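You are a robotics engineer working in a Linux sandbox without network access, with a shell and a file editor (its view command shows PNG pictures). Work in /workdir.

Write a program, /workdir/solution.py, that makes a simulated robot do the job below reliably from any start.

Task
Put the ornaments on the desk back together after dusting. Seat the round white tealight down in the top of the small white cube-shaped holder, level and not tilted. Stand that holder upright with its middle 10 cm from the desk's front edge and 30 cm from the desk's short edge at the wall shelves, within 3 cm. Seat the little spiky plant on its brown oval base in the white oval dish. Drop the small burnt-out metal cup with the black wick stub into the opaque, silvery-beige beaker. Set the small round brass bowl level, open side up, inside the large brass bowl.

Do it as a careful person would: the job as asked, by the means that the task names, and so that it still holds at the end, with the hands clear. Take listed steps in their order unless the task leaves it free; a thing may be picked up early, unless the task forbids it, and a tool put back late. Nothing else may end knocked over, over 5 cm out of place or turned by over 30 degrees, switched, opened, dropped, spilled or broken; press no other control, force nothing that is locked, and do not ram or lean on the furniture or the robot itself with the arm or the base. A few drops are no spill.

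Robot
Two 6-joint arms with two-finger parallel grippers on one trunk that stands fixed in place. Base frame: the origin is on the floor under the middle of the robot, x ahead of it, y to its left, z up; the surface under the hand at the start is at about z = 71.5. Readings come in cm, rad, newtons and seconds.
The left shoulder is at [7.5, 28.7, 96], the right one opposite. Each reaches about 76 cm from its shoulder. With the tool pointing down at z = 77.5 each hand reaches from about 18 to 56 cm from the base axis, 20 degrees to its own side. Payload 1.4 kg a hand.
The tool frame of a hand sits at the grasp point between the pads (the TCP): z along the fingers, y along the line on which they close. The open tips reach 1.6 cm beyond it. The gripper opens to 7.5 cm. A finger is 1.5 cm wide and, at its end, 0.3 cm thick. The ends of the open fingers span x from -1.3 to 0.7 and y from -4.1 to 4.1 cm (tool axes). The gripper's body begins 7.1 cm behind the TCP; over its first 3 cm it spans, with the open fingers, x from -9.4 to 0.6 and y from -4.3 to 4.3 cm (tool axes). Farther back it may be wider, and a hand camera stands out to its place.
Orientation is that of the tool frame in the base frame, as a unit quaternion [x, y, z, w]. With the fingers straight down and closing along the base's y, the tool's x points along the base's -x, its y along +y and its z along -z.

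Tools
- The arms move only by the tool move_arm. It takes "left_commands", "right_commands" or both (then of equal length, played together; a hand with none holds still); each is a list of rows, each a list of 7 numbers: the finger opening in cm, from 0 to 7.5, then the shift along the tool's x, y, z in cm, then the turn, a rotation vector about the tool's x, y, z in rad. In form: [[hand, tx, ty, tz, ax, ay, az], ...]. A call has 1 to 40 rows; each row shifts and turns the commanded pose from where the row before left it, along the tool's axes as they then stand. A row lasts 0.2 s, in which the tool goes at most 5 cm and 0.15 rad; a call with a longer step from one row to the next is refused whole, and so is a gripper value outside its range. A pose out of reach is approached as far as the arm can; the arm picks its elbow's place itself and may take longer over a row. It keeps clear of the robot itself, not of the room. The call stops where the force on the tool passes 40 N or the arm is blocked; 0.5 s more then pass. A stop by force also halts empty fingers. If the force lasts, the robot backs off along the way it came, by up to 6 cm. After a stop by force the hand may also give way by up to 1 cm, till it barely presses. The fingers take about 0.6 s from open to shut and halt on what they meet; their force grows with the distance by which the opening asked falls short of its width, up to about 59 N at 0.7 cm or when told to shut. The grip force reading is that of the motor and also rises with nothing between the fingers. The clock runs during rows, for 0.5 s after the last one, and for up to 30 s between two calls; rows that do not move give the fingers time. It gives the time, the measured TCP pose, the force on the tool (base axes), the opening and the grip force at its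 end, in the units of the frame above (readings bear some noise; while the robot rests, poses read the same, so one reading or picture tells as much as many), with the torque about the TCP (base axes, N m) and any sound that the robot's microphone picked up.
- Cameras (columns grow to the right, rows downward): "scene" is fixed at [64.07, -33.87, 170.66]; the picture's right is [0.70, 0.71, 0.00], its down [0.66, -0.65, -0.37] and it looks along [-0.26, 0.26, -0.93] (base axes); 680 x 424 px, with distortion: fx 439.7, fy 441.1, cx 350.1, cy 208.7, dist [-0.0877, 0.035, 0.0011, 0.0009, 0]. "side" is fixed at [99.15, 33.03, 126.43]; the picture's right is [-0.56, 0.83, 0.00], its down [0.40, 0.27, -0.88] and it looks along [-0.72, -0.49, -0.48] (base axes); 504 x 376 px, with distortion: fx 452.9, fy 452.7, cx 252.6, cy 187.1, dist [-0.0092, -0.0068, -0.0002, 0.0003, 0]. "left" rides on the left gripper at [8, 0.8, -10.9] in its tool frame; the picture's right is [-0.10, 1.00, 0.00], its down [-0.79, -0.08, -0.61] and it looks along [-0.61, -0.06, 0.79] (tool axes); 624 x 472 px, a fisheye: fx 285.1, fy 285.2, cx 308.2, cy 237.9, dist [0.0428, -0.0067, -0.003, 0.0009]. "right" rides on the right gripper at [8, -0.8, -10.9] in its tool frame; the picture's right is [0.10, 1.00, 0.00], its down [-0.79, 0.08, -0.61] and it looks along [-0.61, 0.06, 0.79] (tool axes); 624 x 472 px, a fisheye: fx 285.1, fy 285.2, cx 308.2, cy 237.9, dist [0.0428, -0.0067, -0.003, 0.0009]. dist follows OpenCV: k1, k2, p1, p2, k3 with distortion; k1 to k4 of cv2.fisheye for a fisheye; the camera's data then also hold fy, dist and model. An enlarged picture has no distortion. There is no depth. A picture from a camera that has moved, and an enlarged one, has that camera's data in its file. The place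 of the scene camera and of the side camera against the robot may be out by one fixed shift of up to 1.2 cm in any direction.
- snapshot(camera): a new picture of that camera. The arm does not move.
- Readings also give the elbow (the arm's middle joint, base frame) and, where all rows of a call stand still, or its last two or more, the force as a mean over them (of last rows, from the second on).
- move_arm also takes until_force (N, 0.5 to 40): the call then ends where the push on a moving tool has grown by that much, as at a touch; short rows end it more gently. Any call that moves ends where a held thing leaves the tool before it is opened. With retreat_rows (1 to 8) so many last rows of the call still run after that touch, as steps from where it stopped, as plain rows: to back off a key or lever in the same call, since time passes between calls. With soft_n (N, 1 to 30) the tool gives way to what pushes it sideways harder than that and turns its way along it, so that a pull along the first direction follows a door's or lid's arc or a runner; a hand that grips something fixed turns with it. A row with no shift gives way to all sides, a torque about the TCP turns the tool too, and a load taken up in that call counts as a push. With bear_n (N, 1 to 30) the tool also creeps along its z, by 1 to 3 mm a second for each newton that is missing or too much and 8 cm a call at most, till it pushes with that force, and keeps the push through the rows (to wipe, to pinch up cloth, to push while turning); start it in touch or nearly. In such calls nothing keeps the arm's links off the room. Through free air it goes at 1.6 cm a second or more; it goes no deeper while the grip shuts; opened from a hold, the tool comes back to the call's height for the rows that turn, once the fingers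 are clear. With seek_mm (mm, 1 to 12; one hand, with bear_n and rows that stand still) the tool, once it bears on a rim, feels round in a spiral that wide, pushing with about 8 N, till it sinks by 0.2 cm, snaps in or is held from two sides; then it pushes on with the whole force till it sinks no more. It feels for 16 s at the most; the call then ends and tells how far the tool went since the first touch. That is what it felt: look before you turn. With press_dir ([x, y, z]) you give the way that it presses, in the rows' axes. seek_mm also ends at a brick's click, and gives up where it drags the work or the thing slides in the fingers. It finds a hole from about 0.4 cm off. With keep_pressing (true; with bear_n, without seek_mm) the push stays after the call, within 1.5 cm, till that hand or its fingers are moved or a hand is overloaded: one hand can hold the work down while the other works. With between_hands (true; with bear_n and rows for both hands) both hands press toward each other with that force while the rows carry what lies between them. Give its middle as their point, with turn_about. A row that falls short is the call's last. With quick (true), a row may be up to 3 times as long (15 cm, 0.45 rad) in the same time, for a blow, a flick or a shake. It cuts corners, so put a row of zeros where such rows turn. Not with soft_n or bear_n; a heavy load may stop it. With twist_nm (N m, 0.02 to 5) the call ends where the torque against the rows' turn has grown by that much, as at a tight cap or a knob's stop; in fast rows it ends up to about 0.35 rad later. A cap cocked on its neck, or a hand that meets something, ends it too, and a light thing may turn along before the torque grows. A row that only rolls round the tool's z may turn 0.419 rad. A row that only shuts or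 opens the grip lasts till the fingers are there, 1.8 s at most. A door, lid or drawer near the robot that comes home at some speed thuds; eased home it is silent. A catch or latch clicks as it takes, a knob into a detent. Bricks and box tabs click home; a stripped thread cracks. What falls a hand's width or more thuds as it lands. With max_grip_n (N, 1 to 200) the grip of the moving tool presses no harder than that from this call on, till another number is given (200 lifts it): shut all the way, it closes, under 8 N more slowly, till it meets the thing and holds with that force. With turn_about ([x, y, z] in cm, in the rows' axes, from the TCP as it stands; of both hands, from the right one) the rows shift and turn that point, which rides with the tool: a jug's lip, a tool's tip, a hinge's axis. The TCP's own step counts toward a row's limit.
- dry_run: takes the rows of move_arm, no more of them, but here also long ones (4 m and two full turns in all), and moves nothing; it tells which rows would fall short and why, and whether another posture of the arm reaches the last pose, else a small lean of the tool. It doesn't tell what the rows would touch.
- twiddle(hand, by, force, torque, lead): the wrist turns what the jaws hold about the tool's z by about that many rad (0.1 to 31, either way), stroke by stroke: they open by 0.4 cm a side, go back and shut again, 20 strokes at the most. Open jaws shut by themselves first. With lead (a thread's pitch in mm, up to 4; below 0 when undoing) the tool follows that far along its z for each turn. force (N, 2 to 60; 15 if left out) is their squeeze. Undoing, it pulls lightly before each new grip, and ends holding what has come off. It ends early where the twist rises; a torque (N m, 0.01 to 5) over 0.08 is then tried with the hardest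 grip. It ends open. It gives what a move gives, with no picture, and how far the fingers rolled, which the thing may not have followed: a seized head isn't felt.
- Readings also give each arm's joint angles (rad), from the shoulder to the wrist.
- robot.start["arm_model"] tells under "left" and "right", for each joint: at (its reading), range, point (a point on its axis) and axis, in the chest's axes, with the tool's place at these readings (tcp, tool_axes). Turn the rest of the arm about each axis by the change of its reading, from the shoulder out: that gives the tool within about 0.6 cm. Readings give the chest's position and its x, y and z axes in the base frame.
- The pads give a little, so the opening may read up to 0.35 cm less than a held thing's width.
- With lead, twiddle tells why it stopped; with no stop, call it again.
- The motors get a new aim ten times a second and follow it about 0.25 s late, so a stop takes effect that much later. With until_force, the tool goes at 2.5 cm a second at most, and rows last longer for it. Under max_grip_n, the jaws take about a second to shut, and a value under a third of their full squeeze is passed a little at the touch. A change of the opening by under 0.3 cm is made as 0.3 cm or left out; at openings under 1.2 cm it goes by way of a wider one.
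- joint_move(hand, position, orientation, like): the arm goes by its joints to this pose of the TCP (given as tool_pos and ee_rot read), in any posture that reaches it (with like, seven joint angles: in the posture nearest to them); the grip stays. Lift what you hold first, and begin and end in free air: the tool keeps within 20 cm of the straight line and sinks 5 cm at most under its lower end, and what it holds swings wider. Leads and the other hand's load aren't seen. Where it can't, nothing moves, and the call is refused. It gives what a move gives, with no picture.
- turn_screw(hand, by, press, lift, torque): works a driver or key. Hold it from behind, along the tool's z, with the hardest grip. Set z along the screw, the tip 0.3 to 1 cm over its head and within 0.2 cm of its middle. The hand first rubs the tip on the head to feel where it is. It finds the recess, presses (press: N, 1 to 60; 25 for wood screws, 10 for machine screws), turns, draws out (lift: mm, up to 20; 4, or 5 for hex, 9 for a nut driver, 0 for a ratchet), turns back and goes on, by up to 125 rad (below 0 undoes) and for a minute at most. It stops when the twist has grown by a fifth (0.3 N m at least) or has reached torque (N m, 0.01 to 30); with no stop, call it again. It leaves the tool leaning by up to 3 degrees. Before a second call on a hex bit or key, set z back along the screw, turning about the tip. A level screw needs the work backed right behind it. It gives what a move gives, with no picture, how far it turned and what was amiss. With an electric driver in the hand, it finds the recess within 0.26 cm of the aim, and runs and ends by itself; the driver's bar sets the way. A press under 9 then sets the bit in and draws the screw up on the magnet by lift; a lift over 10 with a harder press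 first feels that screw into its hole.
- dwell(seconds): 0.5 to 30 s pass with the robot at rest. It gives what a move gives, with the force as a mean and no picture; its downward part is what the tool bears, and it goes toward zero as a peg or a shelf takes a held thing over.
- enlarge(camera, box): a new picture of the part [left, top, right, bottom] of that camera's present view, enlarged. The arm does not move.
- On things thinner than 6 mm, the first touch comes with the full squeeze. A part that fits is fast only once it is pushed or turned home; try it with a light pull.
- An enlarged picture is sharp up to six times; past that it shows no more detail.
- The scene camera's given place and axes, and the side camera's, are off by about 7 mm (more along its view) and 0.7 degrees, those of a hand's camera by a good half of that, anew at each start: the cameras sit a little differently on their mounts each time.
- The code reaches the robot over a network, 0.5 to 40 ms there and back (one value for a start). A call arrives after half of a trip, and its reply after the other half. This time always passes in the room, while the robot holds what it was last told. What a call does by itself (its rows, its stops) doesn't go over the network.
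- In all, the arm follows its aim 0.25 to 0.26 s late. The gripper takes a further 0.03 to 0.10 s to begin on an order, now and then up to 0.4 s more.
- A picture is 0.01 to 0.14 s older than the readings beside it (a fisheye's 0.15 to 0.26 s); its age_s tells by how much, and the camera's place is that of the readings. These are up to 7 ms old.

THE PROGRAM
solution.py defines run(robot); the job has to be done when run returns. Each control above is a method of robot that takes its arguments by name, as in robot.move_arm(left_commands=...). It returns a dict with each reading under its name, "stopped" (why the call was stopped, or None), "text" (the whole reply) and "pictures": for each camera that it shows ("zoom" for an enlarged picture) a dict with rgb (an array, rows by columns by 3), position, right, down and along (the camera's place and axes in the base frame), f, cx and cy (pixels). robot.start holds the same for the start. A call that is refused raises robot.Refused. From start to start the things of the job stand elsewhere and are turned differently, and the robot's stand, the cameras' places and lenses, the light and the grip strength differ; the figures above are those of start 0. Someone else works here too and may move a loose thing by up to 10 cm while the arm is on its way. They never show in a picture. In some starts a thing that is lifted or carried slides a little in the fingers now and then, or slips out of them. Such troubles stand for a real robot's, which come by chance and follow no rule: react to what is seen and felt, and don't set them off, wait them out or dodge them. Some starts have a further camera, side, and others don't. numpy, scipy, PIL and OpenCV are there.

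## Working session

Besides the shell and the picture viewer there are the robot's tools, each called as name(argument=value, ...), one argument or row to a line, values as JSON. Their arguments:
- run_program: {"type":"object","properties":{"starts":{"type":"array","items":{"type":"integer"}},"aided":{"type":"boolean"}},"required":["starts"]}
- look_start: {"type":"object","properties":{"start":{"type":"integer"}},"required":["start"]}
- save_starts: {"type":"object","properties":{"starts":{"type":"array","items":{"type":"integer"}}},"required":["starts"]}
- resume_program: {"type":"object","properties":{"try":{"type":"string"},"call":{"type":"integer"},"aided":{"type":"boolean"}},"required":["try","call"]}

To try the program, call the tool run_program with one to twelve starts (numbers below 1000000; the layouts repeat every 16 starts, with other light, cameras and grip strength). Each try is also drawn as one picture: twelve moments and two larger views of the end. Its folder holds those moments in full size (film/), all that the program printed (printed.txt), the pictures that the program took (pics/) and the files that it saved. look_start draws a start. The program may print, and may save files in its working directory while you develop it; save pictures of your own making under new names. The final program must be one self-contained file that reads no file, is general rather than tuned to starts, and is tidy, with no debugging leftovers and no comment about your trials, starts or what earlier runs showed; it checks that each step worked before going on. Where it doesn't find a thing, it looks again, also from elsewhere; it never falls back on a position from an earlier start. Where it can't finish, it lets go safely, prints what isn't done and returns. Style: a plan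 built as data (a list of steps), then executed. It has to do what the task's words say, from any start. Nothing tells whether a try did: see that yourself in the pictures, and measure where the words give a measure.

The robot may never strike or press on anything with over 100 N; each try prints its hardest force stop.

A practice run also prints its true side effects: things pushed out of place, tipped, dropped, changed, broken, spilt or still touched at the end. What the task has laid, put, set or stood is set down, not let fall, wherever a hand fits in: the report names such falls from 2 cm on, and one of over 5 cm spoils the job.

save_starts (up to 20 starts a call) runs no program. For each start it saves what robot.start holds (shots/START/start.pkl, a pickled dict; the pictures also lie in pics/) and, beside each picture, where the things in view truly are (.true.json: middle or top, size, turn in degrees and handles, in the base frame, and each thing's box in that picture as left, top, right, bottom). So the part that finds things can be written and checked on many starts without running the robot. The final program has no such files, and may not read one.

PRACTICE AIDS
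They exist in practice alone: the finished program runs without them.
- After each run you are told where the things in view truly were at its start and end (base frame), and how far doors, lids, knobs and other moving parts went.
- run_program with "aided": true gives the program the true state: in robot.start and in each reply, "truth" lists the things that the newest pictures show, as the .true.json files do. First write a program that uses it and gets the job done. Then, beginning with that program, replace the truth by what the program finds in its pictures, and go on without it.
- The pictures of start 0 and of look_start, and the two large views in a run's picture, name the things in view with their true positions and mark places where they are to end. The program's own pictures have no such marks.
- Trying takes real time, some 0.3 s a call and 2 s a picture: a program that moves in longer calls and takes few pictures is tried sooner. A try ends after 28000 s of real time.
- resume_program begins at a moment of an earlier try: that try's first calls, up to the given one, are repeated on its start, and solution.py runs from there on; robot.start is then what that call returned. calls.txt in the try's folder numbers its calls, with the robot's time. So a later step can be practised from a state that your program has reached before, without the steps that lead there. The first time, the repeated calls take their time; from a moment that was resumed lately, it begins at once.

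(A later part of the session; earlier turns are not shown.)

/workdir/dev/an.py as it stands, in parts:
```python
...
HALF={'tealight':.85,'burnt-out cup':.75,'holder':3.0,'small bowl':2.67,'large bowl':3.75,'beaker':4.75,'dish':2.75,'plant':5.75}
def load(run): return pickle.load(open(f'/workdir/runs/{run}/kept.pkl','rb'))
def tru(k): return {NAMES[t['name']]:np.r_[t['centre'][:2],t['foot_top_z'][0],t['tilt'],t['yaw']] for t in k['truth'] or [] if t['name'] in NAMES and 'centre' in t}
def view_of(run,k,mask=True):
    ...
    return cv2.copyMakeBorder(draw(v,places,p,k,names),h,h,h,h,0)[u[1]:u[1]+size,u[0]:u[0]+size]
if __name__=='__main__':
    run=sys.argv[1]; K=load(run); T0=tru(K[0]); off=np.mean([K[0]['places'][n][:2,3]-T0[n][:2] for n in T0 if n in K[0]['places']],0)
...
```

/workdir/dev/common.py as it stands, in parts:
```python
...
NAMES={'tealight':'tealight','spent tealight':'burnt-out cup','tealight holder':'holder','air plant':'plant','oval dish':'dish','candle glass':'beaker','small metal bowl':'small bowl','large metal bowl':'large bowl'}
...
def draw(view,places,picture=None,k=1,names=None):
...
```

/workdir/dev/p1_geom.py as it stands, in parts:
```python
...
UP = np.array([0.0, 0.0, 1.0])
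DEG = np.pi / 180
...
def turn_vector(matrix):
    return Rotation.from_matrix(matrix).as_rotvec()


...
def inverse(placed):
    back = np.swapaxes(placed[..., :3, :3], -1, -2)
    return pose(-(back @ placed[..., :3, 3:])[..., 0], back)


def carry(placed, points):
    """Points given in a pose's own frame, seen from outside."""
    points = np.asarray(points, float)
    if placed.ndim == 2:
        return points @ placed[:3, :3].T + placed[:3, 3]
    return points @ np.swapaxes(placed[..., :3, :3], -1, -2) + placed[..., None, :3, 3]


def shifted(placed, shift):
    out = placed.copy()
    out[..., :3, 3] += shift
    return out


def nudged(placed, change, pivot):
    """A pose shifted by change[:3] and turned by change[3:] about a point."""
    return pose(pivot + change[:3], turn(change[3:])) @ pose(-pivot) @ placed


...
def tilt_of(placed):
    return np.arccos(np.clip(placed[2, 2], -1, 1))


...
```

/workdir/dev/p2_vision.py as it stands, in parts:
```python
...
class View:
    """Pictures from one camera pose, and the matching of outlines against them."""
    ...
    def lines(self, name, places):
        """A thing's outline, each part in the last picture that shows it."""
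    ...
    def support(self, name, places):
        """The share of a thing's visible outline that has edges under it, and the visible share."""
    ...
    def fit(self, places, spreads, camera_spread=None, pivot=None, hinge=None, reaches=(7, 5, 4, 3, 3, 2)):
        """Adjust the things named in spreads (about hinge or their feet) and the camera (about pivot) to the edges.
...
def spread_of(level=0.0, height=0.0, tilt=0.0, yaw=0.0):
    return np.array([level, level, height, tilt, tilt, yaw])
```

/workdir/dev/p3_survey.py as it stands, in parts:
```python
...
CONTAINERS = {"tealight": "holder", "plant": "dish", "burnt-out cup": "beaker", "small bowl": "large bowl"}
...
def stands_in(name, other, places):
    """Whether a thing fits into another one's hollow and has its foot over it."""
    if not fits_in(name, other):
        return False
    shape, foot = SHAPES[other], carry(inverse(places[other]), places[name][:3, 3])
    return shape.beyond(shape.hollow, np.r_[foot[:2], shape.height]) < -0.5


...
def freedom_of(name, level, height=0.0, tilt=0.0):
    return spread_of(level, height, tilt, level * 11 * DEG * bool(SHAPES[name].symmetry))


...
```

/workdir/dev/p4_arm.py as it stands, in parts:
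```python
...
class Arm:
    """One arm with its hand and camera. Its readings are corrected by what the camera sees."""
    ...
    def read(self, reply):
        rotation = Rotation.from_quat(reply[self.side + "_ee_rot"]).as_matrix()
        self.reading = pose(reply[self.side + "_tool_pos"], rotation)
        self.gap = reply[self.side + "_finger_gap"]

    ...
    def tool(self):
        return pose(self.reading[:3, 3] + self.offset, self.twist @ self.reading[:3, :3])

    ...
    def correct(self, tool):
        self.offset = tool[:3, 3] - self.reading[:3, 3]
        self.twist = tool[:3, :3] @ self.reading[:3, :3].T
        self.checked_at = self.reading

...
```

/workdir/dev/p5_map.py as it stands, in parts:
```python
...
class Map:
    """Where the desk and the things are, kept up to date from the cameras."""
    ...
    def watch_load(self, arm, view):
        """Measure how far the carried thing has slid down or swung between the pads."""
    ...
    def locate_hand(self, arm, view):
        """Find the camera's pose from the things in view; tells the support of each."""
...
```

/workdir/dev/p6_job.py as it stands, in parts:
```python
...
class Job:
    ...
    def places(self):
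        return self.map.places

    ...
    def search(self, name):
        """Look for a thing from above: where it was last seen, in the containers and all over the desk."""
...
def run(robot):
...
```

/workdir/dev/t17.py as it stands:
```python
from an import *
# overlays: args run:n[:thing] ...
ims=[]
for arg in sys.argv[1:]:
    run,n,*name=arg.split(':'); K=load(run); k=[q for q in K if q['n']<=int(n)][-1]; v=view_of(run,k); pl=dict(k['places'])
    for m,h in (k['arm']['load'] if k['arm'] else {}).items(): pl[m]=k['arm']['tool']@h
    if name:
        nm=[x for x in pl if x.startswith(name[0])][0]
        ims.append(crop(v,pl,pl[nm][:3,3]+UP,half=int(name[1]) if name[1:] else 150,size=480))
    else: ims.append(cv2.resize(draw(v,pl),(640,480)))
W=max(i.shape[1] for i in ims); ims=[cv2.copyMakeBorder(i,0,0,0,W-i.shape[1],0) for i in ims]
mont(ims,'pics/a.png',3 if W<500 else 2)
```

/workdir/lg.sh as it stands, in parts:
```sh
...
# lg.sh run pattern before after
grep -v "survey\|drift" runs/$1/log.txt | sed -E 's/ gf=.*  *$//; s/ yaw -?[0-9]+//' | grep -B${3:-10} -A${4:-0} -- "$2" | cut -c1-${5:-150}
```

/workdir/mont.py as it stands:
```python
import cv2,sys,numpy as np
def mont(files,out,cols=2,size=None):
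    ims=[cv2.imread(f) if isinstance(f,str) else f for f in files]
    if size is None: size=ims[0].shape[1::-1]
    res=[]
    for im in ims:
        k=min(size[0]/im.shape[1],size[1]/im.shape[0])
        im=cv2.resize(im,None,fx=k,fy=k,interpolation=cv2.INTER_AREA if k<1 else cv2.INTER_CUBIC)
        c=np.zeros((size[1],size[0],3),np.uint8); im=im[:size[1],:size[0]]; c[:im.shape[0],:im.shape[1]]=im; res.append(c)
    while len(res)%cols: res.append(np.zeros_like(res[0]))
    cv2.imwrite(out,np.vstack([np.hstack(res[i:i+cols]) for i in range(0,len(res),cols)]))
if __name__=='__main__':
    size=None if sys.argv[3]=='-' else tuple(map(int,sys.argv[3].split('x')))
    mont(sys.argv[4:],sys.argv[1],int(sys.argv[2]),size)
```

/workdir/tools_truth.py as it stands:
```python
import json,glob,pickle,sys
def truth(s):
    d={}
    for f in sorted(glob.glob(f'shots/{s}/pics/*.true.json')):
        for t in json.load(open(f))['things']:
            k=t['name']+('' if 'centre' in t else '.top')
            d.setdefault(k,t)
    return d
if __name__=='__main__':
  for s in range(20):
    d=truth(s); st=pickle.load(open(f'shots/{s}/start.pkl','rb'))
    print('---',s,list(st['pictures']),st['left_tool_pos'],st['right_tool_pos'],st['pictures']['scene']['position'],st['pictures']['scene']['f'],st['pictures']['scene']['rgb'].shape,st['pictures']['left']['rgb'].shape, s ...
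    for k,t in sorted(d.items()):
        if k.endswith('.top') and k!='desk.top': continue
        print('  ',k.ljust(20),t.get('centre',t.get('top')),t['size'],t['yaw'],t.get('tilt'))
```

View /workdir/runs/013_start45/film.png

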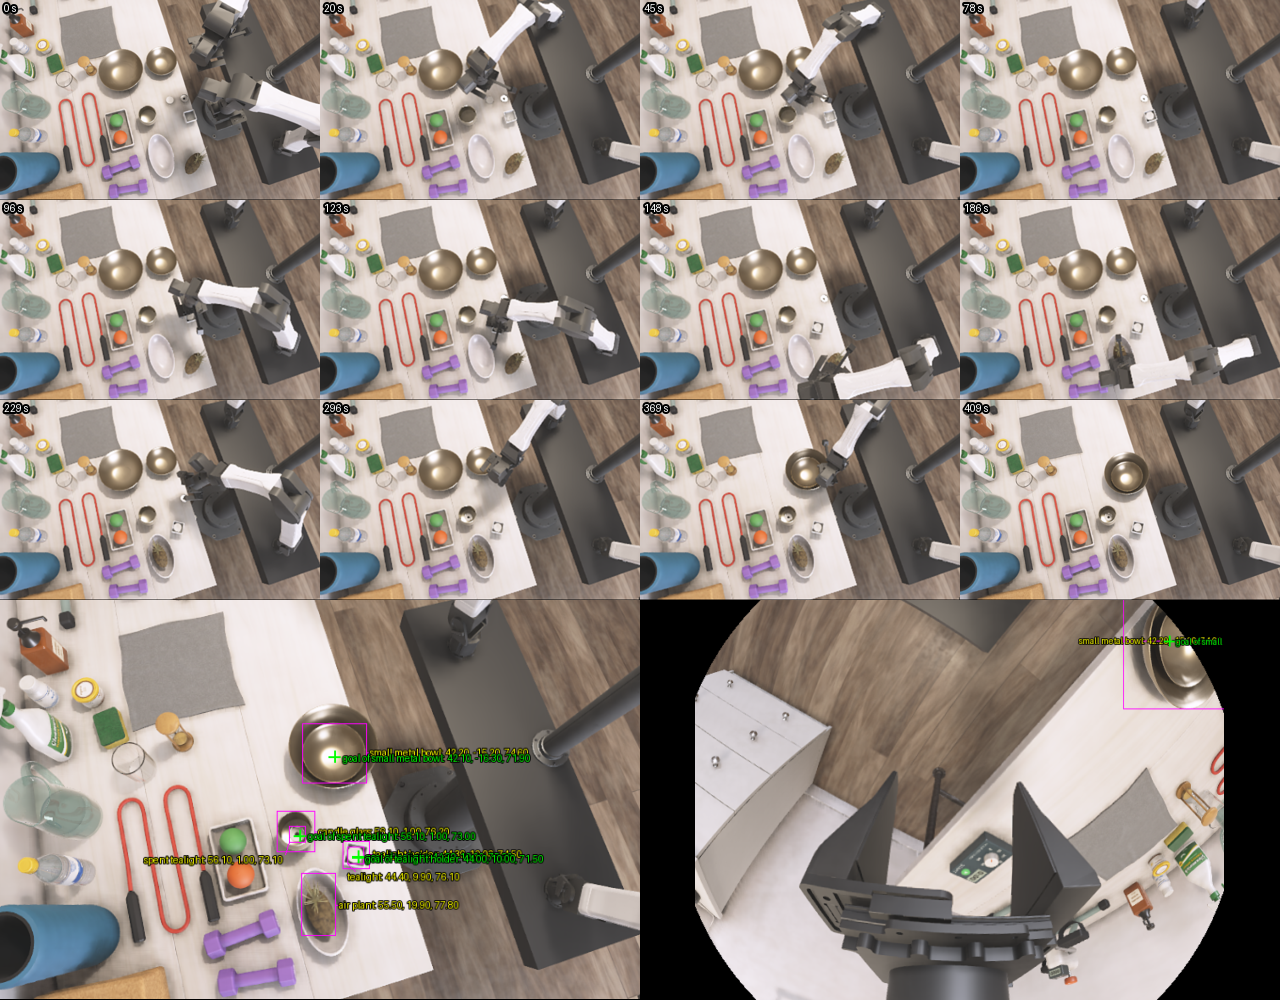

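```bash
cd /workdir && python - <<'EOF'
import sys; sys.path.insert(0,'/workdir/dev')
from an import *
for k in load('013_start45'):
    a=k['arm']
    if a and k['n']>212 and k['n']<272:
        T=tru(k); P=k['places']; s,l=T.get('small bowl'),T.get('large bowl')
        print(k['n'],'true rel',s is not None and l is not None and (s[:2]-l[:2]), s[2:4],'| est rel',P['small bowl'][:2,3]-P['large bowl'][:2,3],round(P['small bowl'][2,3],1),round(tilt_of(P['small bowl'])/DEG),'| tool',a['tool'][:3,3],'read',a['reading'][:3,3],turn_vector(a['tool'][:3,:3]@a['reading'][:3,:3].T)/DEG)
EOF
grep -v "survey\|drift\|locate" runs/013_start45/log.txt | sed -E 's/ gf=.*  *$//; s/ yaw -?[0-9]+//' | sed -n '/m221 /,/m233 /p;/TROUBLE/,+5p' | cut -c1-140;  python dev/t17.py 013_start45:227 013_start45:234 013_start45:241 013_start45:262
```

```text
213 true rel [-20.5   0. ] [71.5  0. ] | est rel [-20.47   0.14] 71.5 0 | tool [ 37.17 -17.42  85.03] read [ 37.26 -16.26  84.84] [-1.79  0.22 -0.77]
215 true rel [-20.5   0. ] [71.5  0. ] | est rel [-20.46   0.2 ] 71.5 0 | tool [ 36.92 -17.57  82.03] read [ 36.99 -16.44  81.82] [-1.83  0.26 -0.87]
217 true rel [-20.5   0. ] [71.5  0. ] | est rel [-20.51   0.28] 71.5 0 | tool [ 36.87 -17.96  80.39] read [ 36.72 -16.61  80.34] [-1.7   0.25 -0.69]
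220 true rel [-20.5   0. ] [71.5  0. ] | est rel [-20.55   0.23] 71.5 0 | tool [ 37.5  -18.65  77.12] read [ 37.41 -17.51  76.86] [-2.04  0.78 -0.85]
222 true rel [-20.5   0. ] [71.4  1. ] | est rel [-20.54   0.19] 71.5 0 | tool [ 37.72 -18.87  77.33] read [ 37.67 -17.69  77.08] [-2.22  0.45 -0.92]
224 true rel [-21.9  -0.1] [71.3  6. ] | est rel [-22.16   0.35] 72.3 5 | tool [ 36.49 -19.04  78.71] read [ 36.51 -17.92  78.61] [-1.84  0.56 -0.84]
226 true rel [-0.9  0.5] [81.4  3. ] | est rel [-1.29  0.23] 83.2 1 | tool [ 54.11 -24.81  88.87] read [ 55.01 -23.57  88.2 ] [-1.08 -0.83 -0.48]
228 true rel [0.2 0.4] [77.8  4. ] | est rel [0.04 0.03] 79.9 1 | tool [ 55.44 -24.9   85.69] read [ 56.18 -23.72  84.99] [-1.16 -1.07 -0.19]
230 true rel [1.1 0.5] [75.8  3. ] | est rel [1.06 0.27] 77.6 1 | tool [ 56.31 -24.69  83.18] read [ 56.96 -23.55  82.54] [-1.2  -1.09  0.01]
232 true rel [0.3 0.2] [72.7  3. ] | est rel [ 0.35 -0.11] 74.7 2 | tool [ 55.55 -25.15  80.23] read [ 56.19 -23.87  79.58] [-0.33 -1.98 -0.5 ]
234 true rel [0.2 0.1] [71.6  3. ] | est rel [ 0.46 -0.5 ] 74.7 3 | tool [ 55.48 -25.6   80.17] read [ 56.07 -23.83  78.45] [-0.18 -3.19 -1.2 ]
241 true rel [0.8 0.6] [71.7  2. ] | est rel [ 1.35 -0.05] 74.3 3 | tool [ 56.21 -25.1   79.68] read [ 56.44 -23.19  77.81] [-0.93 -2.43 -1.24]
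248 true rel [0.1 0.6] [71.7  1. ] | est rel [ 0.6  -0.07] 74.6 3 | tool [ 55.42 -25.06  79.96] read [ 55.59 -23.09  77.67] [-0.91 -3.73 -1.43]
255 true rel [0.1 0.6] [71.9  0. ] | est rel [0.66 0.04] 74.6 5 | tool [ 55.35 -24.94  79.64] read [ 55.5  -22.91  77.17] [-0.7  -3.78 -1.76]
262 true rel [0.2 0.7] [71.7  1. ] | est rel [ 0.77 -0.  ] 74.7 5 | tool [ 55.73 -25.01  79.49] read [ 55.56 -23.1   76.9 ] [-0.13 -3.39 -2.63]
265 true rel [0.1 0.9] [71.4  5. ] | est rel [0.81 1.31] 73.6 7 | tool [ 55.76 -24.54  78.75] read [ 55.29 -23.1   76.42] [ 0.15 -2.86 -2.77]
268 true rel [-5.3 -0.4] [69.8 20. ] | est rel [-29.54   4.7 ] 72.8 19 | tool [ 27.78 -18.87  80.37] read [ 27.66 -16.14  79.98] [-2.21 -0.69  1.63]
   m221 r n=1 g=0.0 d=[0. 0. 0.] pos=[37.67, -17.69, 77.08] F=[0.5, 1.0, 3.2] gap=0.23
   m223 r n=9 g=0.0 d=[-0.38 -1.1  -2.76] pos=[36.51, -17.92, 78.61] F=[-0.2, 0.5, -4.1] gap=0.23
#224 305s load small bowl [0.91 0.87 0.87] [ 0.97 -4.47  8.18] tilt 155.2
   m225 r n=24 g=0.0 d=[ -3.8  -20.6   -1.34] pos=[55.01, -23.57, 88.2] F=[-5.4, -1.3, -3.5] gap=0.23
#226 311s load small bowl [0.74 0.70 0.64] [ 0.95 -4.39  8.2 ] tilt 154.5
   m227 r n=7 g=0.0 d=[ 0.57 -0.1   3.3 ] pos=[56.18, -23.72, 84.99] F=[-5.1, -0.2, -0.2] gap=0.23
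#228 314s load small bowl [0.84 0.77 0.76] [ 1.01 -4.43  8.16] tilt 154.7
   m229 r n=7 g=0.0 d=[0.41 1.15 2.83] pos=[56.96, -23.55, 82.54] F=[-0.2, 0.7, 0.3] gap=0.23
#230 316s load small bowl [0.85 0.81 0.78] [ 1.04 -4.45  8.13] tilt 154.8
   m231 r n=7 g=0.0 d=[0.58 1.93 2.26] pos=[56.19, -23.87, 79.58] F=[-0.7, 1.1, -0.1] gap=0.23
#232 319s load small bowl [0.74 0.70 0.50] [ 0.98 -4.43  8.19] tilt 154.7
   m233 r n=5 g=0.0 d=[0.04 0.63 1.  ] pos=[56.07, -23.83, 78.45] F=[0.2, -0.6, -0.3] gap=0.23
#265 358s TROUBLE the hand stays 1.5 cm from its aim
   m266 r n=3 g=0.0 d=[0. 0. 0.] pos=[55.3, -23.1, 76.42] F=[-1.1, 0.3, 23.6] gap=0.62
   m267 r n=29 g=0.0 d=[-8.44 20.25 -6.08] pos=[27.66, -16.14, 79.98] F=[-3.0, 1.3, 17.6] gap=0.55
#268 366s load small bowl [0.79 0.72 0.68] [ 0.25 -6.24  7.03] tilt 169.5
   m269 r n=11 g=0.0 d=[-3.45 -6.44  1.35] pos=[34.39, -14.88, 77.62] F=[-3.6, -2.1, 12.9] gap=0.47
   m270 r n=5 g=0.0 d=[-1.55  0.02 -0.92] pos=[34.49, -14.6, 77.9] F=[-4.1, -3.7, 5.5] gap=0.47
```

View /workdir/pics/a.png

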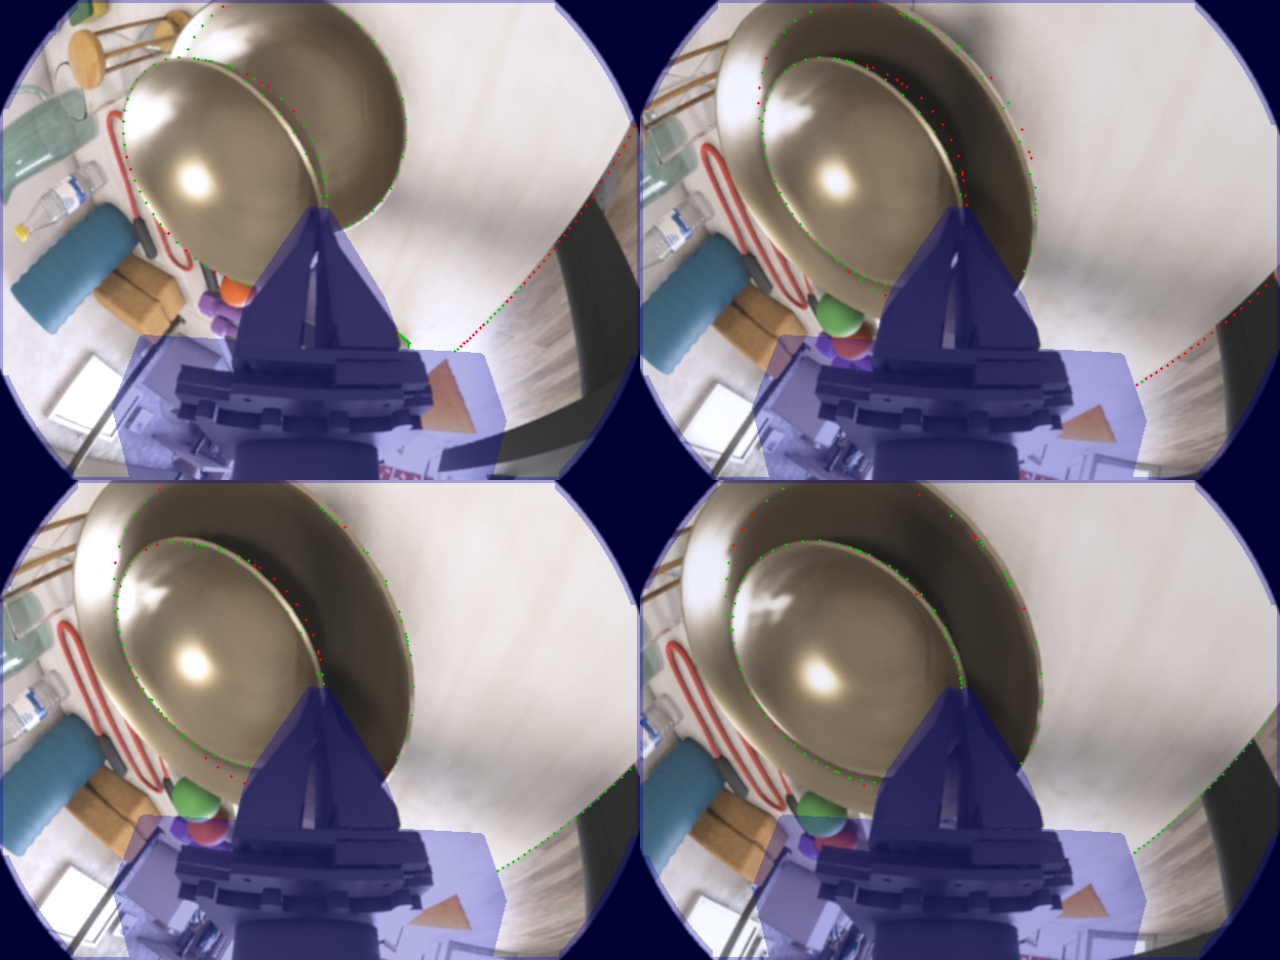

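```bash
cd /workdir && cat > dev/an5.py <<'EOF'
from an import *
# height error of the carried thing (estimate - truth), per run and thing; truth from the middle of the thing
for d in sorted(sum([glob.glob(f'/workdir/runs/{b}_start*') for b in sys.argv[1:]],[])):
    out={}
    for k in load(os.path.basename(d)):
        a=k['arm']
        if a and a['load']:
            n=list(a['load'])[0]; t=[t for t in k['truth'] or [] if NAMES.get(t['name'])==n and 'centre' in t]
            if t: out.setdefault(n,[]).append((carry(a['tool']@a['load'][n],UP*HALF[n])[2]-t[0]['centre'][2],a['tool'][2,3]-a['reading'][2,3]))
    print(d[14:].ljust(12),' | '.join(f"{n[:3]} {min(e[0] for e in v):.1f}..{max(e[0] for e in v):.1f}" for n,v in out.items() if n!='small bowl'),'| bowl',' '.join(f"{e[0]:.1f}" for e in out.get('small bowl',[])[:8]),'| true-read',' '.join(f"{e[1]-e[0]:.1f}" for e in out.get('small bowl',[])[:2]))
EOF
python dev/an5.py 009 010 013; python - <<'EOF'
import glob,re,numpy as np
for f in sorted(glob.glob('/workdir/runs/01[03]_*/log.txt')+glob.glob('/workdir/runs/009_*/log.txt')):
    z=np.array([float(m) for m in re.findall(r'F=\[[-\d.]+, [-\d.]+, ([-\d.]+)\]',open(f).read())]); print(f[14:-8],np.sort(z)[-4:],end='; ')
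EOF
```

```text
009_start1   tea 0.1..0.3 | hol 0.0..0.2 | pla -0.3..0.2 | bur -0.3..0.1 | bowl 0.0 -0.2 0.0 -0.0 -0.0 | true-read 0.1 0.1
009_start13  tea -0.3..0.0 | hol 0.2..0.3 | pla 0.1..0.4 | bur -0.1..0.1 | bowl -0.0 0.2 0.1 -0.0 | true-read 0.1 -0.4
009_start14  tea -0.2..0.1 | hol -0.4..0.1 | pla -0.4..0.3 | bur 0.3..0.5 | bowl 0.0 -0.0 -0.2 -0.3 -0.2 -0.3 | true-read 0.1 0.0
009_start15  tea 0.2..0.4 | hol -0.3..0.2 | pla -0.2..0.0 | bur -0.2..-0.1 | bowl 0.3 0.4 0.1 0.2 0.0 0.1 -0.1 -0.1 | true-read 0.1 -0.2
009_start16  tea -0.1..0.1 | hol -0.0..0.2 | pla -0.0..0.2 | bur 0.1..0.2 | bowl 0.1 0.0 0.0 -0.0 0.0 | true-read 0.0 -0.3
009_start18  tea 0.0..0.2 | hol 0.1..0.6 | pla 0.1..0.3 | bur -0.1..0.1 | bowl 0.1 0.0 0.0 0.1 | true-read 0.4 0.1
009_start5   tea 0.1..0.3 | hol 0.2..0.3 | pla -0.2..0.0 | bur -0.2..0.0 | bowl 0.0 -0.4 -0.5 -0.4 | true-read -0.0 -0.1
009_start8   tea -0.2..0.2 | hol -0.1..0.1 | pla -0.2..-0.0 | bur -0.1..0.0 | bowl -0.1 -0.0 -0.1 -0.2 | true-read 0.0 0.5
010_start20  tea 0.1..0.3 | hol -0.0..3.2 | pla -0.3..-0.1 | bur -0.1..-0.0 | bowl -0.0 0.1 -0.1 -0.1 -0.1 -0.1 | true-read -0.2 -0.4
010_start22  tea 0.3..0.4 | hol -0.0..0.4 | pla -0.3..0.1 | bur -0.2..-0.1 | bowl 0.0 -0.0 0.1 0.1 0.0 | true-read 0.3 -0.4
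010_start23   | bowl  | true-read 
010_start25  tea 0.1..0.2 | hol -0.1..-0.1 | pla -0.4..-0.0 | bur 0.1..0.2 | bowl -0.2 0.1 0.0 0.0 | true-read 0.3 -0.7
010_start26  tea 0.1..0.3 | hol 0.0..0.2 | pla -0.2..0.3 | bur -0.1..-0.0 | bowl -0.1 0.2 0.0 0.2 -0.3 | true-read 0.2 -0.2
010_start27  tea -0.1..0.2 | hol 0.0..0.3 | pla -0.5..0.4 | bur -0.0..0.1 | bowl 0.0 0.1 0.2 -0.1 -0.0 | true-read 0.2 0.7
010_start28  tea 0.1..0.3 | hol -0.1..0.0 | pla -0.3..0.0 | bur -0.2..-0.0 | bowl 0.1 0.0 -0.0 -0.0 | true-read 0.4 0.5
010_start33  tea 0.1..0.3 | hol 0.1..0.3 | pla -0.1..0.2 | bur -0.1..-0.0 | bowl 0.0 0.2 0.1 0.2 0.0 -0.1 | true-read 0.1 0.1
010_start35  tea -0.0..0.4 | hol -0.1..0.1 | pla 0.1..0.2 | bur -0.0..0.1 | bowl 0.1 -0.2 -0.0 -0.2 0.1 -0.1 | true-read -0.0 0.4
010_start37  tea -0.3..0.2 | hol 0.0..0.3 | bur -0.1..0.4 | bowl -0.1 -0.2 -0.3 -0.1 | true-read 0.0 -0.5
010_start40  tea 0.0..0.5 | hol -0.1..0.1 | pla -0.2..-0.0 | bur -0.1..0.1 | bowl 0.1 0.0 0.0 0.0 | true-read -0.1 0.4
010_start45  tea -0.0..0.4 | hol 0.0..0.2 | pla -0.2..0.2 | bur -0.1..0.0 | bowl -0.1 -0.0 -0.0 0.2 -0.1 | true-read 0.2 -0.2
013_start22  tea 0.2..0.4 | hol 0.0..0.2 | pla -0.3..0.2 | bur -0.1..0.0 | bowl 0.0 -0.0 -0.0 -0.1 0.1 0.0 -0.0 | true-read 0.2 -0.5
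013_start23  tea 0.1..0.2 | hol 0.1..0.2 | pla 0.1..0.3 | bur -0.1..-0.0 | bowl 0.0 -0.3 -0.2 -0.1 0.0 -0.1 -0.1 | true-read 0.0 -0.2
013_start25  tea 0.1..0.3 | hol -0.3..0.1 | pla -0.4..0.2 | bur -0.1..-0.0 | bowl -0.3 0.3 0.2 0.1 -0.0 -0.0 -0.1 | true-read 0.3 -0.9
013_start35  tea 0.2..0.2 | hol 0.0..0.2 | pla 0.0..0.3 | bur -0.1..-0.0 | bowl 0.1 -0.2 -0.2 -0.1 -0.0 -0.1 -0.1 | true-read 0.0 0.4
013_start37  tea -0.0..0.2 | hol 0.0..0.3 | pla -0.3..0.1 | bur 0.1..0.4 | bowl -0.1 -0.3 -0.2 -0.1 -0.1 -0.1 -0.1 | true-read 0.0 -0.4
013_start40  tea 0.2..0.7 | hol -0.0..0.2 | pla -0.3..-0.1 | bur -0.0..0.1 | bowl 0.1 0.1 -0.0 -0.0 0.0 -0.0 | true-read 0.0 0.7
013_start45  tea -0.2..0.0 | hol 0.1..0.1 | pla 0.0..0.2 | bur -0.0..0.0 | bowl -0.0 1.2 1.4 1.4 1.3 2.5 2.4 2.7 | true-read 0.1 -0.6
013_start5   tea 0.1..0.2 | hol 0.1..0.2 | pla -0.2..0.3 | bur -0.0..0.0 | bowl 0.0 -0.1 -0.1 0.0 -0.2 -0.2 -0.1 | true-read -0.0 -0.7
009_start1 [2.5 2.7 3.1 3.8]; 009_start13 [2.9 3.1 3.4 3.7]; 009_start14 [3.  3.  3.2 3.4]; 009_start15 [2.7 2.8 2.8 3.8]; 009_start16 [2.4 2.5 2.6 3.1]; 009_start18 [2.3 2.4 2.5 3.5]; 009_start5 [2.6 2.6 2.8 4.9]; 009_start8 [2.5 2.5 2.8 2.9]; 010_start20 [19.5 21.8 24.  24.5]; 010_start22 [2.4 2.5 2.8 4.5]; 010_start23 [0.8 1.  1.5 1.8]; 010_start25 [2.4 2.7 2.8 2.8]; 010_start26 [3.4 3.4 3.7 4.4]; 010_start27 [2.2 2.3 2.4 3.3]; 010_start28 [2.4 2.5 2.6 4.8]; 010_start33 [3.1 3.2 3.9 6.9]; 010_start35 [2.7 2.7 2.7 2.8]; 010_start37 [2.2 2.2 2.3 2.6]; 010_start40 [4.7 4.9 5.  7.2]; 010_start45 [2.8 2.8 3.1 3.4]; 013_start22 [2.6 2.7 3.5 4. ]; 013_start23 [2.7 2.8 2.9 3.1]; 013_start25 [2.2 2.3 2.3 2.9]; 013_start35 [2.5 2.5 2.6 3. ]; 013_start37 [2.4 2.8 3.5 3.8]; 013_start40 [2.6 2.6 3.  3.6]; 013_start45 [20.9 22.7 23.1 23.6]; 013_start5 [2.6 2.9 3.8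 4. ]; 
```

```bash
cd /workdir && python - <<'EOF'
import sys; sys.path.insert(0,'/workdir/dev')
from an import *
for k in load('010_start20'):
    a=k['arm']
    if a and 'holder' in a['load']:
        T=tru(k); P=k['places']; s=T.get('holder')
        print(k['n'],'true',s[:4],'| est',P['holder'][:3,3],round(tilt_of(P['holder'])/DEG),'held',a['load']['holder'][:3,3],'| off',a['tool'][:3,3]-a['reading'][:3,3],turn_vector(a['tool'][:3,:3]@a['reading'][:3,:3].T)/DEG)
EOF
grep "locate" runs/010_start20/log.txt | awk -F'[# ]' '$2>70 && $2<128' | cut -c1-130; grep "locate" runs/013_start45/log.txt | awk -F'[# ]' '$2>222 && $2<236' | cut -c1-130
```

```text
92 true [39.6  4.8 72.5  2. ] | est [39.15  5.93 72.78] 2 held [ 1.02 -0.04  4.38] | off [-0.42  0.61  0.31] [ 0.9  -2.64 -0.21]
94 true [39.7 15.3 71.6  6. ] | est [38.36 16.68 75.08] 6 held [1.31 0.15 4.21] | off [-0.39  0.89  0.54] [ 1.28 -2.48 -0.19]
101 true [40.3 15.  71.5  0. ] | est [38.57 16.25 73.13] 14 held [2.86 0.17 4.28] | off [-0.32  1.13  0.93] [ 1.29 -3.04  0.99]
108 true [38.9 14.6 71.5  5. ] | est [37.39 15.67 72.52] 9 held [3.56 0.21 4.24] | off [-0.37  0.99  0.98] [ 0.37 -2.89  1.03]
115 true [39.  15.7 71.4 11. ] | est [39.28 17.03 72.03] 11 held [3.22 0.38 5.62] | off [-0.54  1.03  0.95] [ 0.25 -2.62  0.85]
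119 true [39.1 15.  73.   1. ] | est [38.71 16.22 73.11] 1 held [3.17 0.36 5.65] | off [-0.61  0.94  0.8 ] [ 0.96 -2.36  0.46]
121 true [39.3 14.8 71.6  1. ] | est [38.87 15.97 71.62] 1 held [3.17 0.35 5.65] | off [-0.6   0.99  0.81] [ 0.71 -2.3   0.39]
#82 97s locate [0.78 0.78] {large:0.87 small:0.90 dish:0.77 beake:0.74 holde:0.80 plant:0.48 burnt:0.80}
#85 101s locate [0.79 0.79] {large:0.82 small:0.90 dish:0.80 holde:0.72 plant:0.49 burnt:0.87}
#88 105s locate [0.81 0.81] {large:0.82 small:0.90 dish:0.72 holde:0.76 burnt:0.90}
#90 107s locate [0.82 0.82] {large:0.82 small:0.90 dish:0.71 holde:0.77 burnt:0.91}
#92 109s locate [0.83 0.82] {large:0.86 small:0.90 dish:0.78 plant:0.49 burnt:0.92}
#94 113s locate [0.73 0.73] {large:0.85 small:0.94 dish:0.52 beake:0.76 plant:0.61 burnt:0.81}
#101 121s locate [0.71 0.69] {large:0.82 dish:0.62 beake:0.77 plant:0.44 burnt:0.79}
#108 128s locate [0.63 0.63] {large:0.77 small:0.79 dish:0.61 beake:0.59 plant:0.28 burnt:0.77}
#115 136s locate [0.64 0.65] {large:0.81 dish:0.66 beake:0.63 plant:0.24 burnt:0.80}
#119 140s locate [0.67 0.67] {large:0.79 small:0.82 dish:0.55 beake:0.72 plant:0.36 burnt:0.81}
#121 143s locate [0.65 0.65] {large:0.77 small:0.78 dish:0.61 beake:0.69 plant:0.25 burnt:0.79}
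#126 153s locate [0.79 0.79] {desk:0.91 small:0.87 dish:0.77 holde:0.78 plant:0.57 burnt:0.82}
#224 305s locate [0.85 0.84] {desk:0.86 large:0.84}
#226 311s locate [0.85 0.85] {large:0.89}
#228 314s locate [0.85 0.83] {large:0.81}
#230 316s locate [0.78 0.77] {large:0.70}
#232 319s locate [0.86 0.79] {large:0.84}
#234 320s locate [0.58 0.78] {large:0.76}
```

```bash
cd /workdir && grep -v "survey\|drift\|locate" runs/010_start20/log.txt | sed -E 's/ gf=.*  *$//; s/ yaw -?[0-9]+//' | sed -n '/m89 /,/m102 /p' | cut -c1-140;  python dev/t17.py 010_start20:92:holder:130 010_start20:94:holder:130 010_start20:101:holder:130 010_start20:108:holder:130 010_start20:115:holder:130 010_start20:119:holder:130
```

```text
   m89 l n=1 g=0.0 d=[0. 0. 0.] pos=[39.91, 4.6, 75.65] F=[2.6, -2.2, 1.7] gap=5.08
   m91 l n=7 g=0.0 d=[-1.05  0.03 -2.81] pos=[39.16, 5.24, 76.95] F=[0.5, -1.4, -4.2] gap=5.08
#92 109s load holder [0.77 0.68 0.60] [ 1.02 -0.04  4.38] tilt 159.9
   m93 l n=11 g=0.0 d=[ 0.71 10.43 -1.78] pos=[38.57, 15.56, 78.93] F=[2.1, -1.5, -2.2] gap=5.14
#94 113s load holder [0.53 0.40 0.47] [1.31 0.15 4.21] tilt 154.5
   m95 l n=4 g=0.0 d=[ 0.99 -0.19  1.77] pos=[39.05, 15.38, 78.32] F=[0.0, -0.1, 7.2] gap=5.14
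   m96 l n=3 g=0.0 d=[1.44 0.06 0.86] pos=[39.05, 15.33, 78.05] F=[-1.9, 2.0, 13.7] gap=5.14
   m97 l n=3 g=0.0 d=[1.2  0.06 0.63] pos=[39.12, 15.33, 77.9] F=[-8.9, 3.8, 19.5] gap=5.14
   m98 l n=3 g=0.0 d=[1.18 0.05 0.49] pos=[39.21, 15.29, 77.55] F=[-7.5, 3.7, 21.8] gap=5.14
   m99 l n=3 g=0.0 d=[1.1  0.08 0.15] pos=[39.2, 15.3, 77.53] F=[-6.0, 2.2, 24.0] gap=5.14
   m100 l n=3 g=0.0 d=[1.22 0.05 0.08] pos=[39.24, 15.17, 77.34] F=[-3.2, 4.8, 24.5] gap=5.14
#101 121s load holder [0.56 0.63 0.54] [2.86 0.17 4.28] tilt 135.7
#101 121s close_in 13 [-0.03  0.04 -0.03] 14.42
   m102 l n=6 g=0.0 d=[ 1.12 -0.01 -0.67] pos=[38.26, 15.09, 77.02] F=[3.9, 4.1, 9.8] gap=5.14
```

View /workdir/pics/a.png

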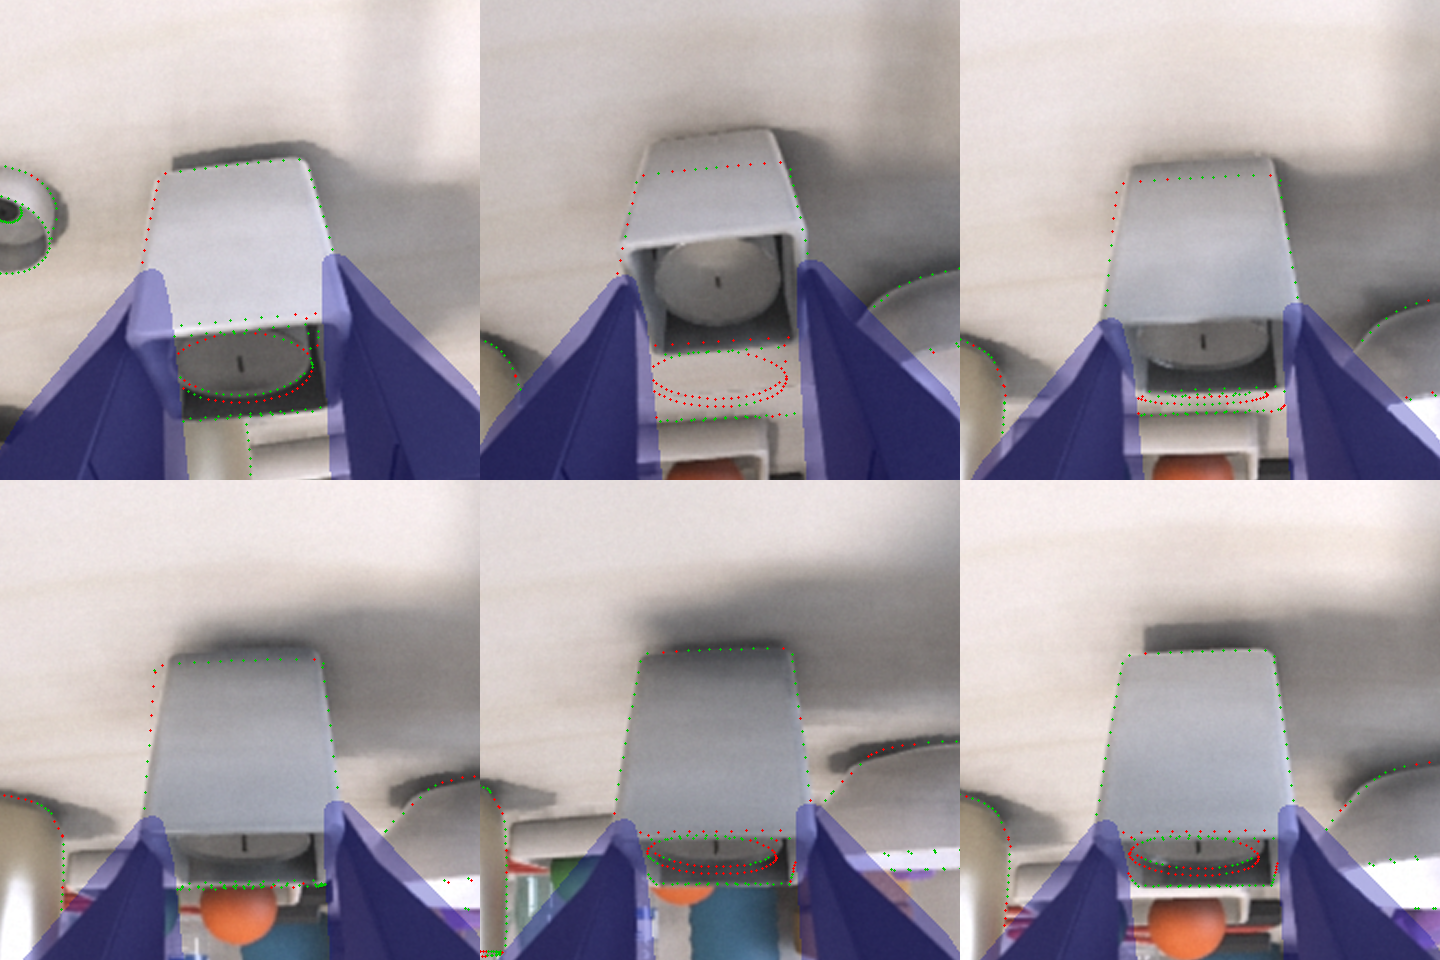

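```bash
cd /workdir && cat dev/common.py | head -30 && cat > dev/t21.py <<'EOF'
from an import *
# offline replay of locate_hand + watch_load on looks with a load; args: thing batch-or-run...
def replay(run,thing,verbose=False):
    K=load(run); out=[]; prev=None
    for k in K:
        a=k['arm']
        if not a: prev=None; continue
        if prev and thing in a['load'] and prev['arm']['side']==a['side']:
            t=[t for t in k['truth'] or [] if NAMES.get(t['name'])==thing and 'centre' in t]
            arm=Arm.__new__(Arm); arm.side=a['side']; arm.gap=a['gap']; arm.mount=a['mount']
            if out: arm.offset,arm.twist,arm.checked_at,arm.load=state
            else:
                arm.reading=prev['arm']['reading']; arm.correct(prev['arm']['tool']); arm.load={n:inverse(prev['arm']['tool'])@prev['places'][n] for n in a['load']}
            arm.reading=a['reading']
            m=Map.__new__(Map); m.places=dict(prev['places']); m.last_seen={}; m.rough=set(); m.missed=Counter()
            m.contents={n:inverse(m.places[c])@m.places[n] for n,c in CONTAINERS.items() if n in m.places and c in m.places and stands_in(n,c,m.places) and n!=thing}
            v=view_of(run,k); v=View(v.pictures[:1],arm.tool@arm.mount)
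            try: m.locate_hand(arm,v)
            except Trouble: pass
            arm.correct(v.camera@inverse(arm.mount)); m.watch_load(arm,v); state=arm.offset,arm.twist,arm.checked_at,arm.load
            e=lambda tool,held: carry(tool@held[thing],UP*HALF[thing])[2]-t[0]['centre'][2] if t else 0
            out.append((k['n'],e(arm.tool,arm.load),e(a['tool'],a['load'])))
        else:
            if out and thing not in a['load']: break
        prev=k
    return out
if __name__=='__main__':
    thing=[n for n in HALF if n.startswith(sys.argv[1])][0]; alln=[];allo=[]; t0=time.time()
    for d in sorted(sum([glob.glob(f'/workdir/runs/{b}' if 'start' in b else f'/workdir/runs/{b}_start*') for b in sys.argv[2:]],[])):
        o=np.array(replay(os.path.basename(d),thing))
        if len(o):
            alln+=list(o[:,1]); allo+=list(o[:,2])
            if abs(o[:,1:]).max()>0.55: print(d[14:],'new',o[:9,1].round(1),'old',o[:9,2].round(1))
    print(len(alln),'median/p90 new',np.percentile(np.abs(alln),[50,90]).round(2),'old',np.percentile(np.abs(allo),[50,90]).round(2),'s/look',round((time.time()-t0)/len(alln),2))
EOF
python dev/t21.py small 013
```

```text
import sys,pickle,glob,json,os,time
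sys.path[:0]=['/workdir','/workdir/dev']
from mont import mont
from tools_truth import truth as _truth
for f in sorted(glob.glob('/workdir/dev/p[0-9]_*.py')): exec(compile(open(f).read(),f,'exec'))
np.set_printoptions(precision=2,suppress=True,linewidth=200)
NAMES={'tealight':'tealight','spent tealight':'burnt-out cup','tealight holder':'holder','air plant':'plant','oval dish':'dish','candle glass':'beaker','small metal bowl':'small bowl','large metal bowl':'large bowl'}
def true_places(s):
    l=s%16; d={}
    for k in (l,l+16):
        if os.path.exists(f'/workdir/shots/{k}'): d={**_truth(k),**d}
    P={NAMES[k]:standing(*t['centre'][:2],71.5,t['yaw']*DEG) for k,t in d.items() if k in NAMES}
    if 'large bowl' not in P: P['large bowl']=standing(*d['metal bowl.top']['top'][:2],71.5)
    if 'dish' not in P: P['dish']=standing(*d['white dish.top']['top'][:2],71.5,d['white dish.top']['yaw']*DEG)
    c=d['desk.top']['top'] if 'desk.top' in d else [66.5,-35]
    P['desk']=standing(c[0]-42.5,c[1]+75,71.5)
    return P
def draw(view,places,picture=None,k=1,names=None):
    picture=picture or view.pictures[0]; v=View([picture],view.camera)
    im=picture.rgb[...,::-1].copy(); im[picture.free==0]=im[picture.free==0]*.7+[50,0,0]
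    im=cv2.resize(im,None,fx=k,fy=k,interpolation=cv2.INTER_CUBIC)
    for n in names or places:
        for l in v.lines(n,places):
            _,px,nr,_=v.trace(l,places[n]); o,w=l.edges.across(px,nr,2); s=(w*np.exp(-(o/2.2)**4)).max(1)
            for u,g in zip(px,s): cv2.circle(im,tuple(int(t) for t in ((u+.5)*k-.5).round()),1,(0,200,0) if g>.4 else (0,0,255),-1)
    return im

def truth_places(tr):
    return {NAMES[t['name']]:standing(*t['centre'][:2],71.5,t['yaw']*DEG) for t in tr or [] if t['name'] in NAMES and 'centre' in t}
def note(*a): pass
013_start45 new [-0.   1.2  1.4  1.4  1.3  2.5  2.4  2.7  2.6] old [-0.   1.2  1.4  1.4  1.3  2.5  2.4  2.7  2.6]
54 median/p90 new [0.1  1.44] old [0.1  1.44] s/look 0.21
```

```bash
cd /workdir && cp -r dev /tmp/dev_bak1 && cat > dev/t22.py <<'EOF'
from t21 import *
run,n='013_start45',int(sys.argv[1])
K=load(run); i=[j for j,k in enumerate(K) if k['n']==n][0]; k,prev=K[i],K[i-1]; a=k['arm']
v=view_of(run,k); P=dict(k['places']); P['small bowl']=a['tool']@a['load']['small bowl']
ims=[]
for dz in (0,-1.2):
    w=View(v.pictures[:1],shifted(v.camera,dz*UP)); Q=dict(P); Q['small bowl']=shifted(P['small bowl'],dz*UP); pivot=a['tool'][:3,3]
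    names=['desk','large bowl']
    if dz:
        for width in (1,.3):
            ch=w.search([l for nm in names for l in w.lines(nm,Q)],Q,spread_of(.6,.01,2*DEG,2*DEG)*width,pivot); w.camera=nudged(w.camera,-ch,pivot)
        w.fit(Q,{nm:freedom_of(nm,.15) for nm in names},spread_of(.6,.3,2*DEG,2*DEG),pivot)
    t=w.camera@inverse(a['mount']); print(t[:3,3]-a['reading'][:3,3],turn_vector(t[:3,:3]@a['reading'][:3,:3].T)/DEG,[(w.support(nm,Q),sum(len(l.points) for l in w.lines(nm,Q))) for nm in names])
    ims.append(draw(w,Q,k=2,names=names)[:760,200:1248][:, :])
mont([cv2.resize(i,None,fx=.75,fy=.75) for i in ims],'pics/a.png',2)
EOF
python dev/t22.py 226
```

```text
[-0.9  -1.24  0.67] [-1.08 -0.83 -0.48] [((np.float64(0.1750144841140767), 0.3014705882352941), 41), ((np.float64(0.8897176128543087), 0.4166666666666667), 20)]
[-0.24 -0.89 -0.51] [-2.7   2.59  0.32] [((np.float64(0.7953618883667942), 0.2867647058823529), 39), ((np.float64(0.9099715533070807), 0.3958333333333333), 19)]
```

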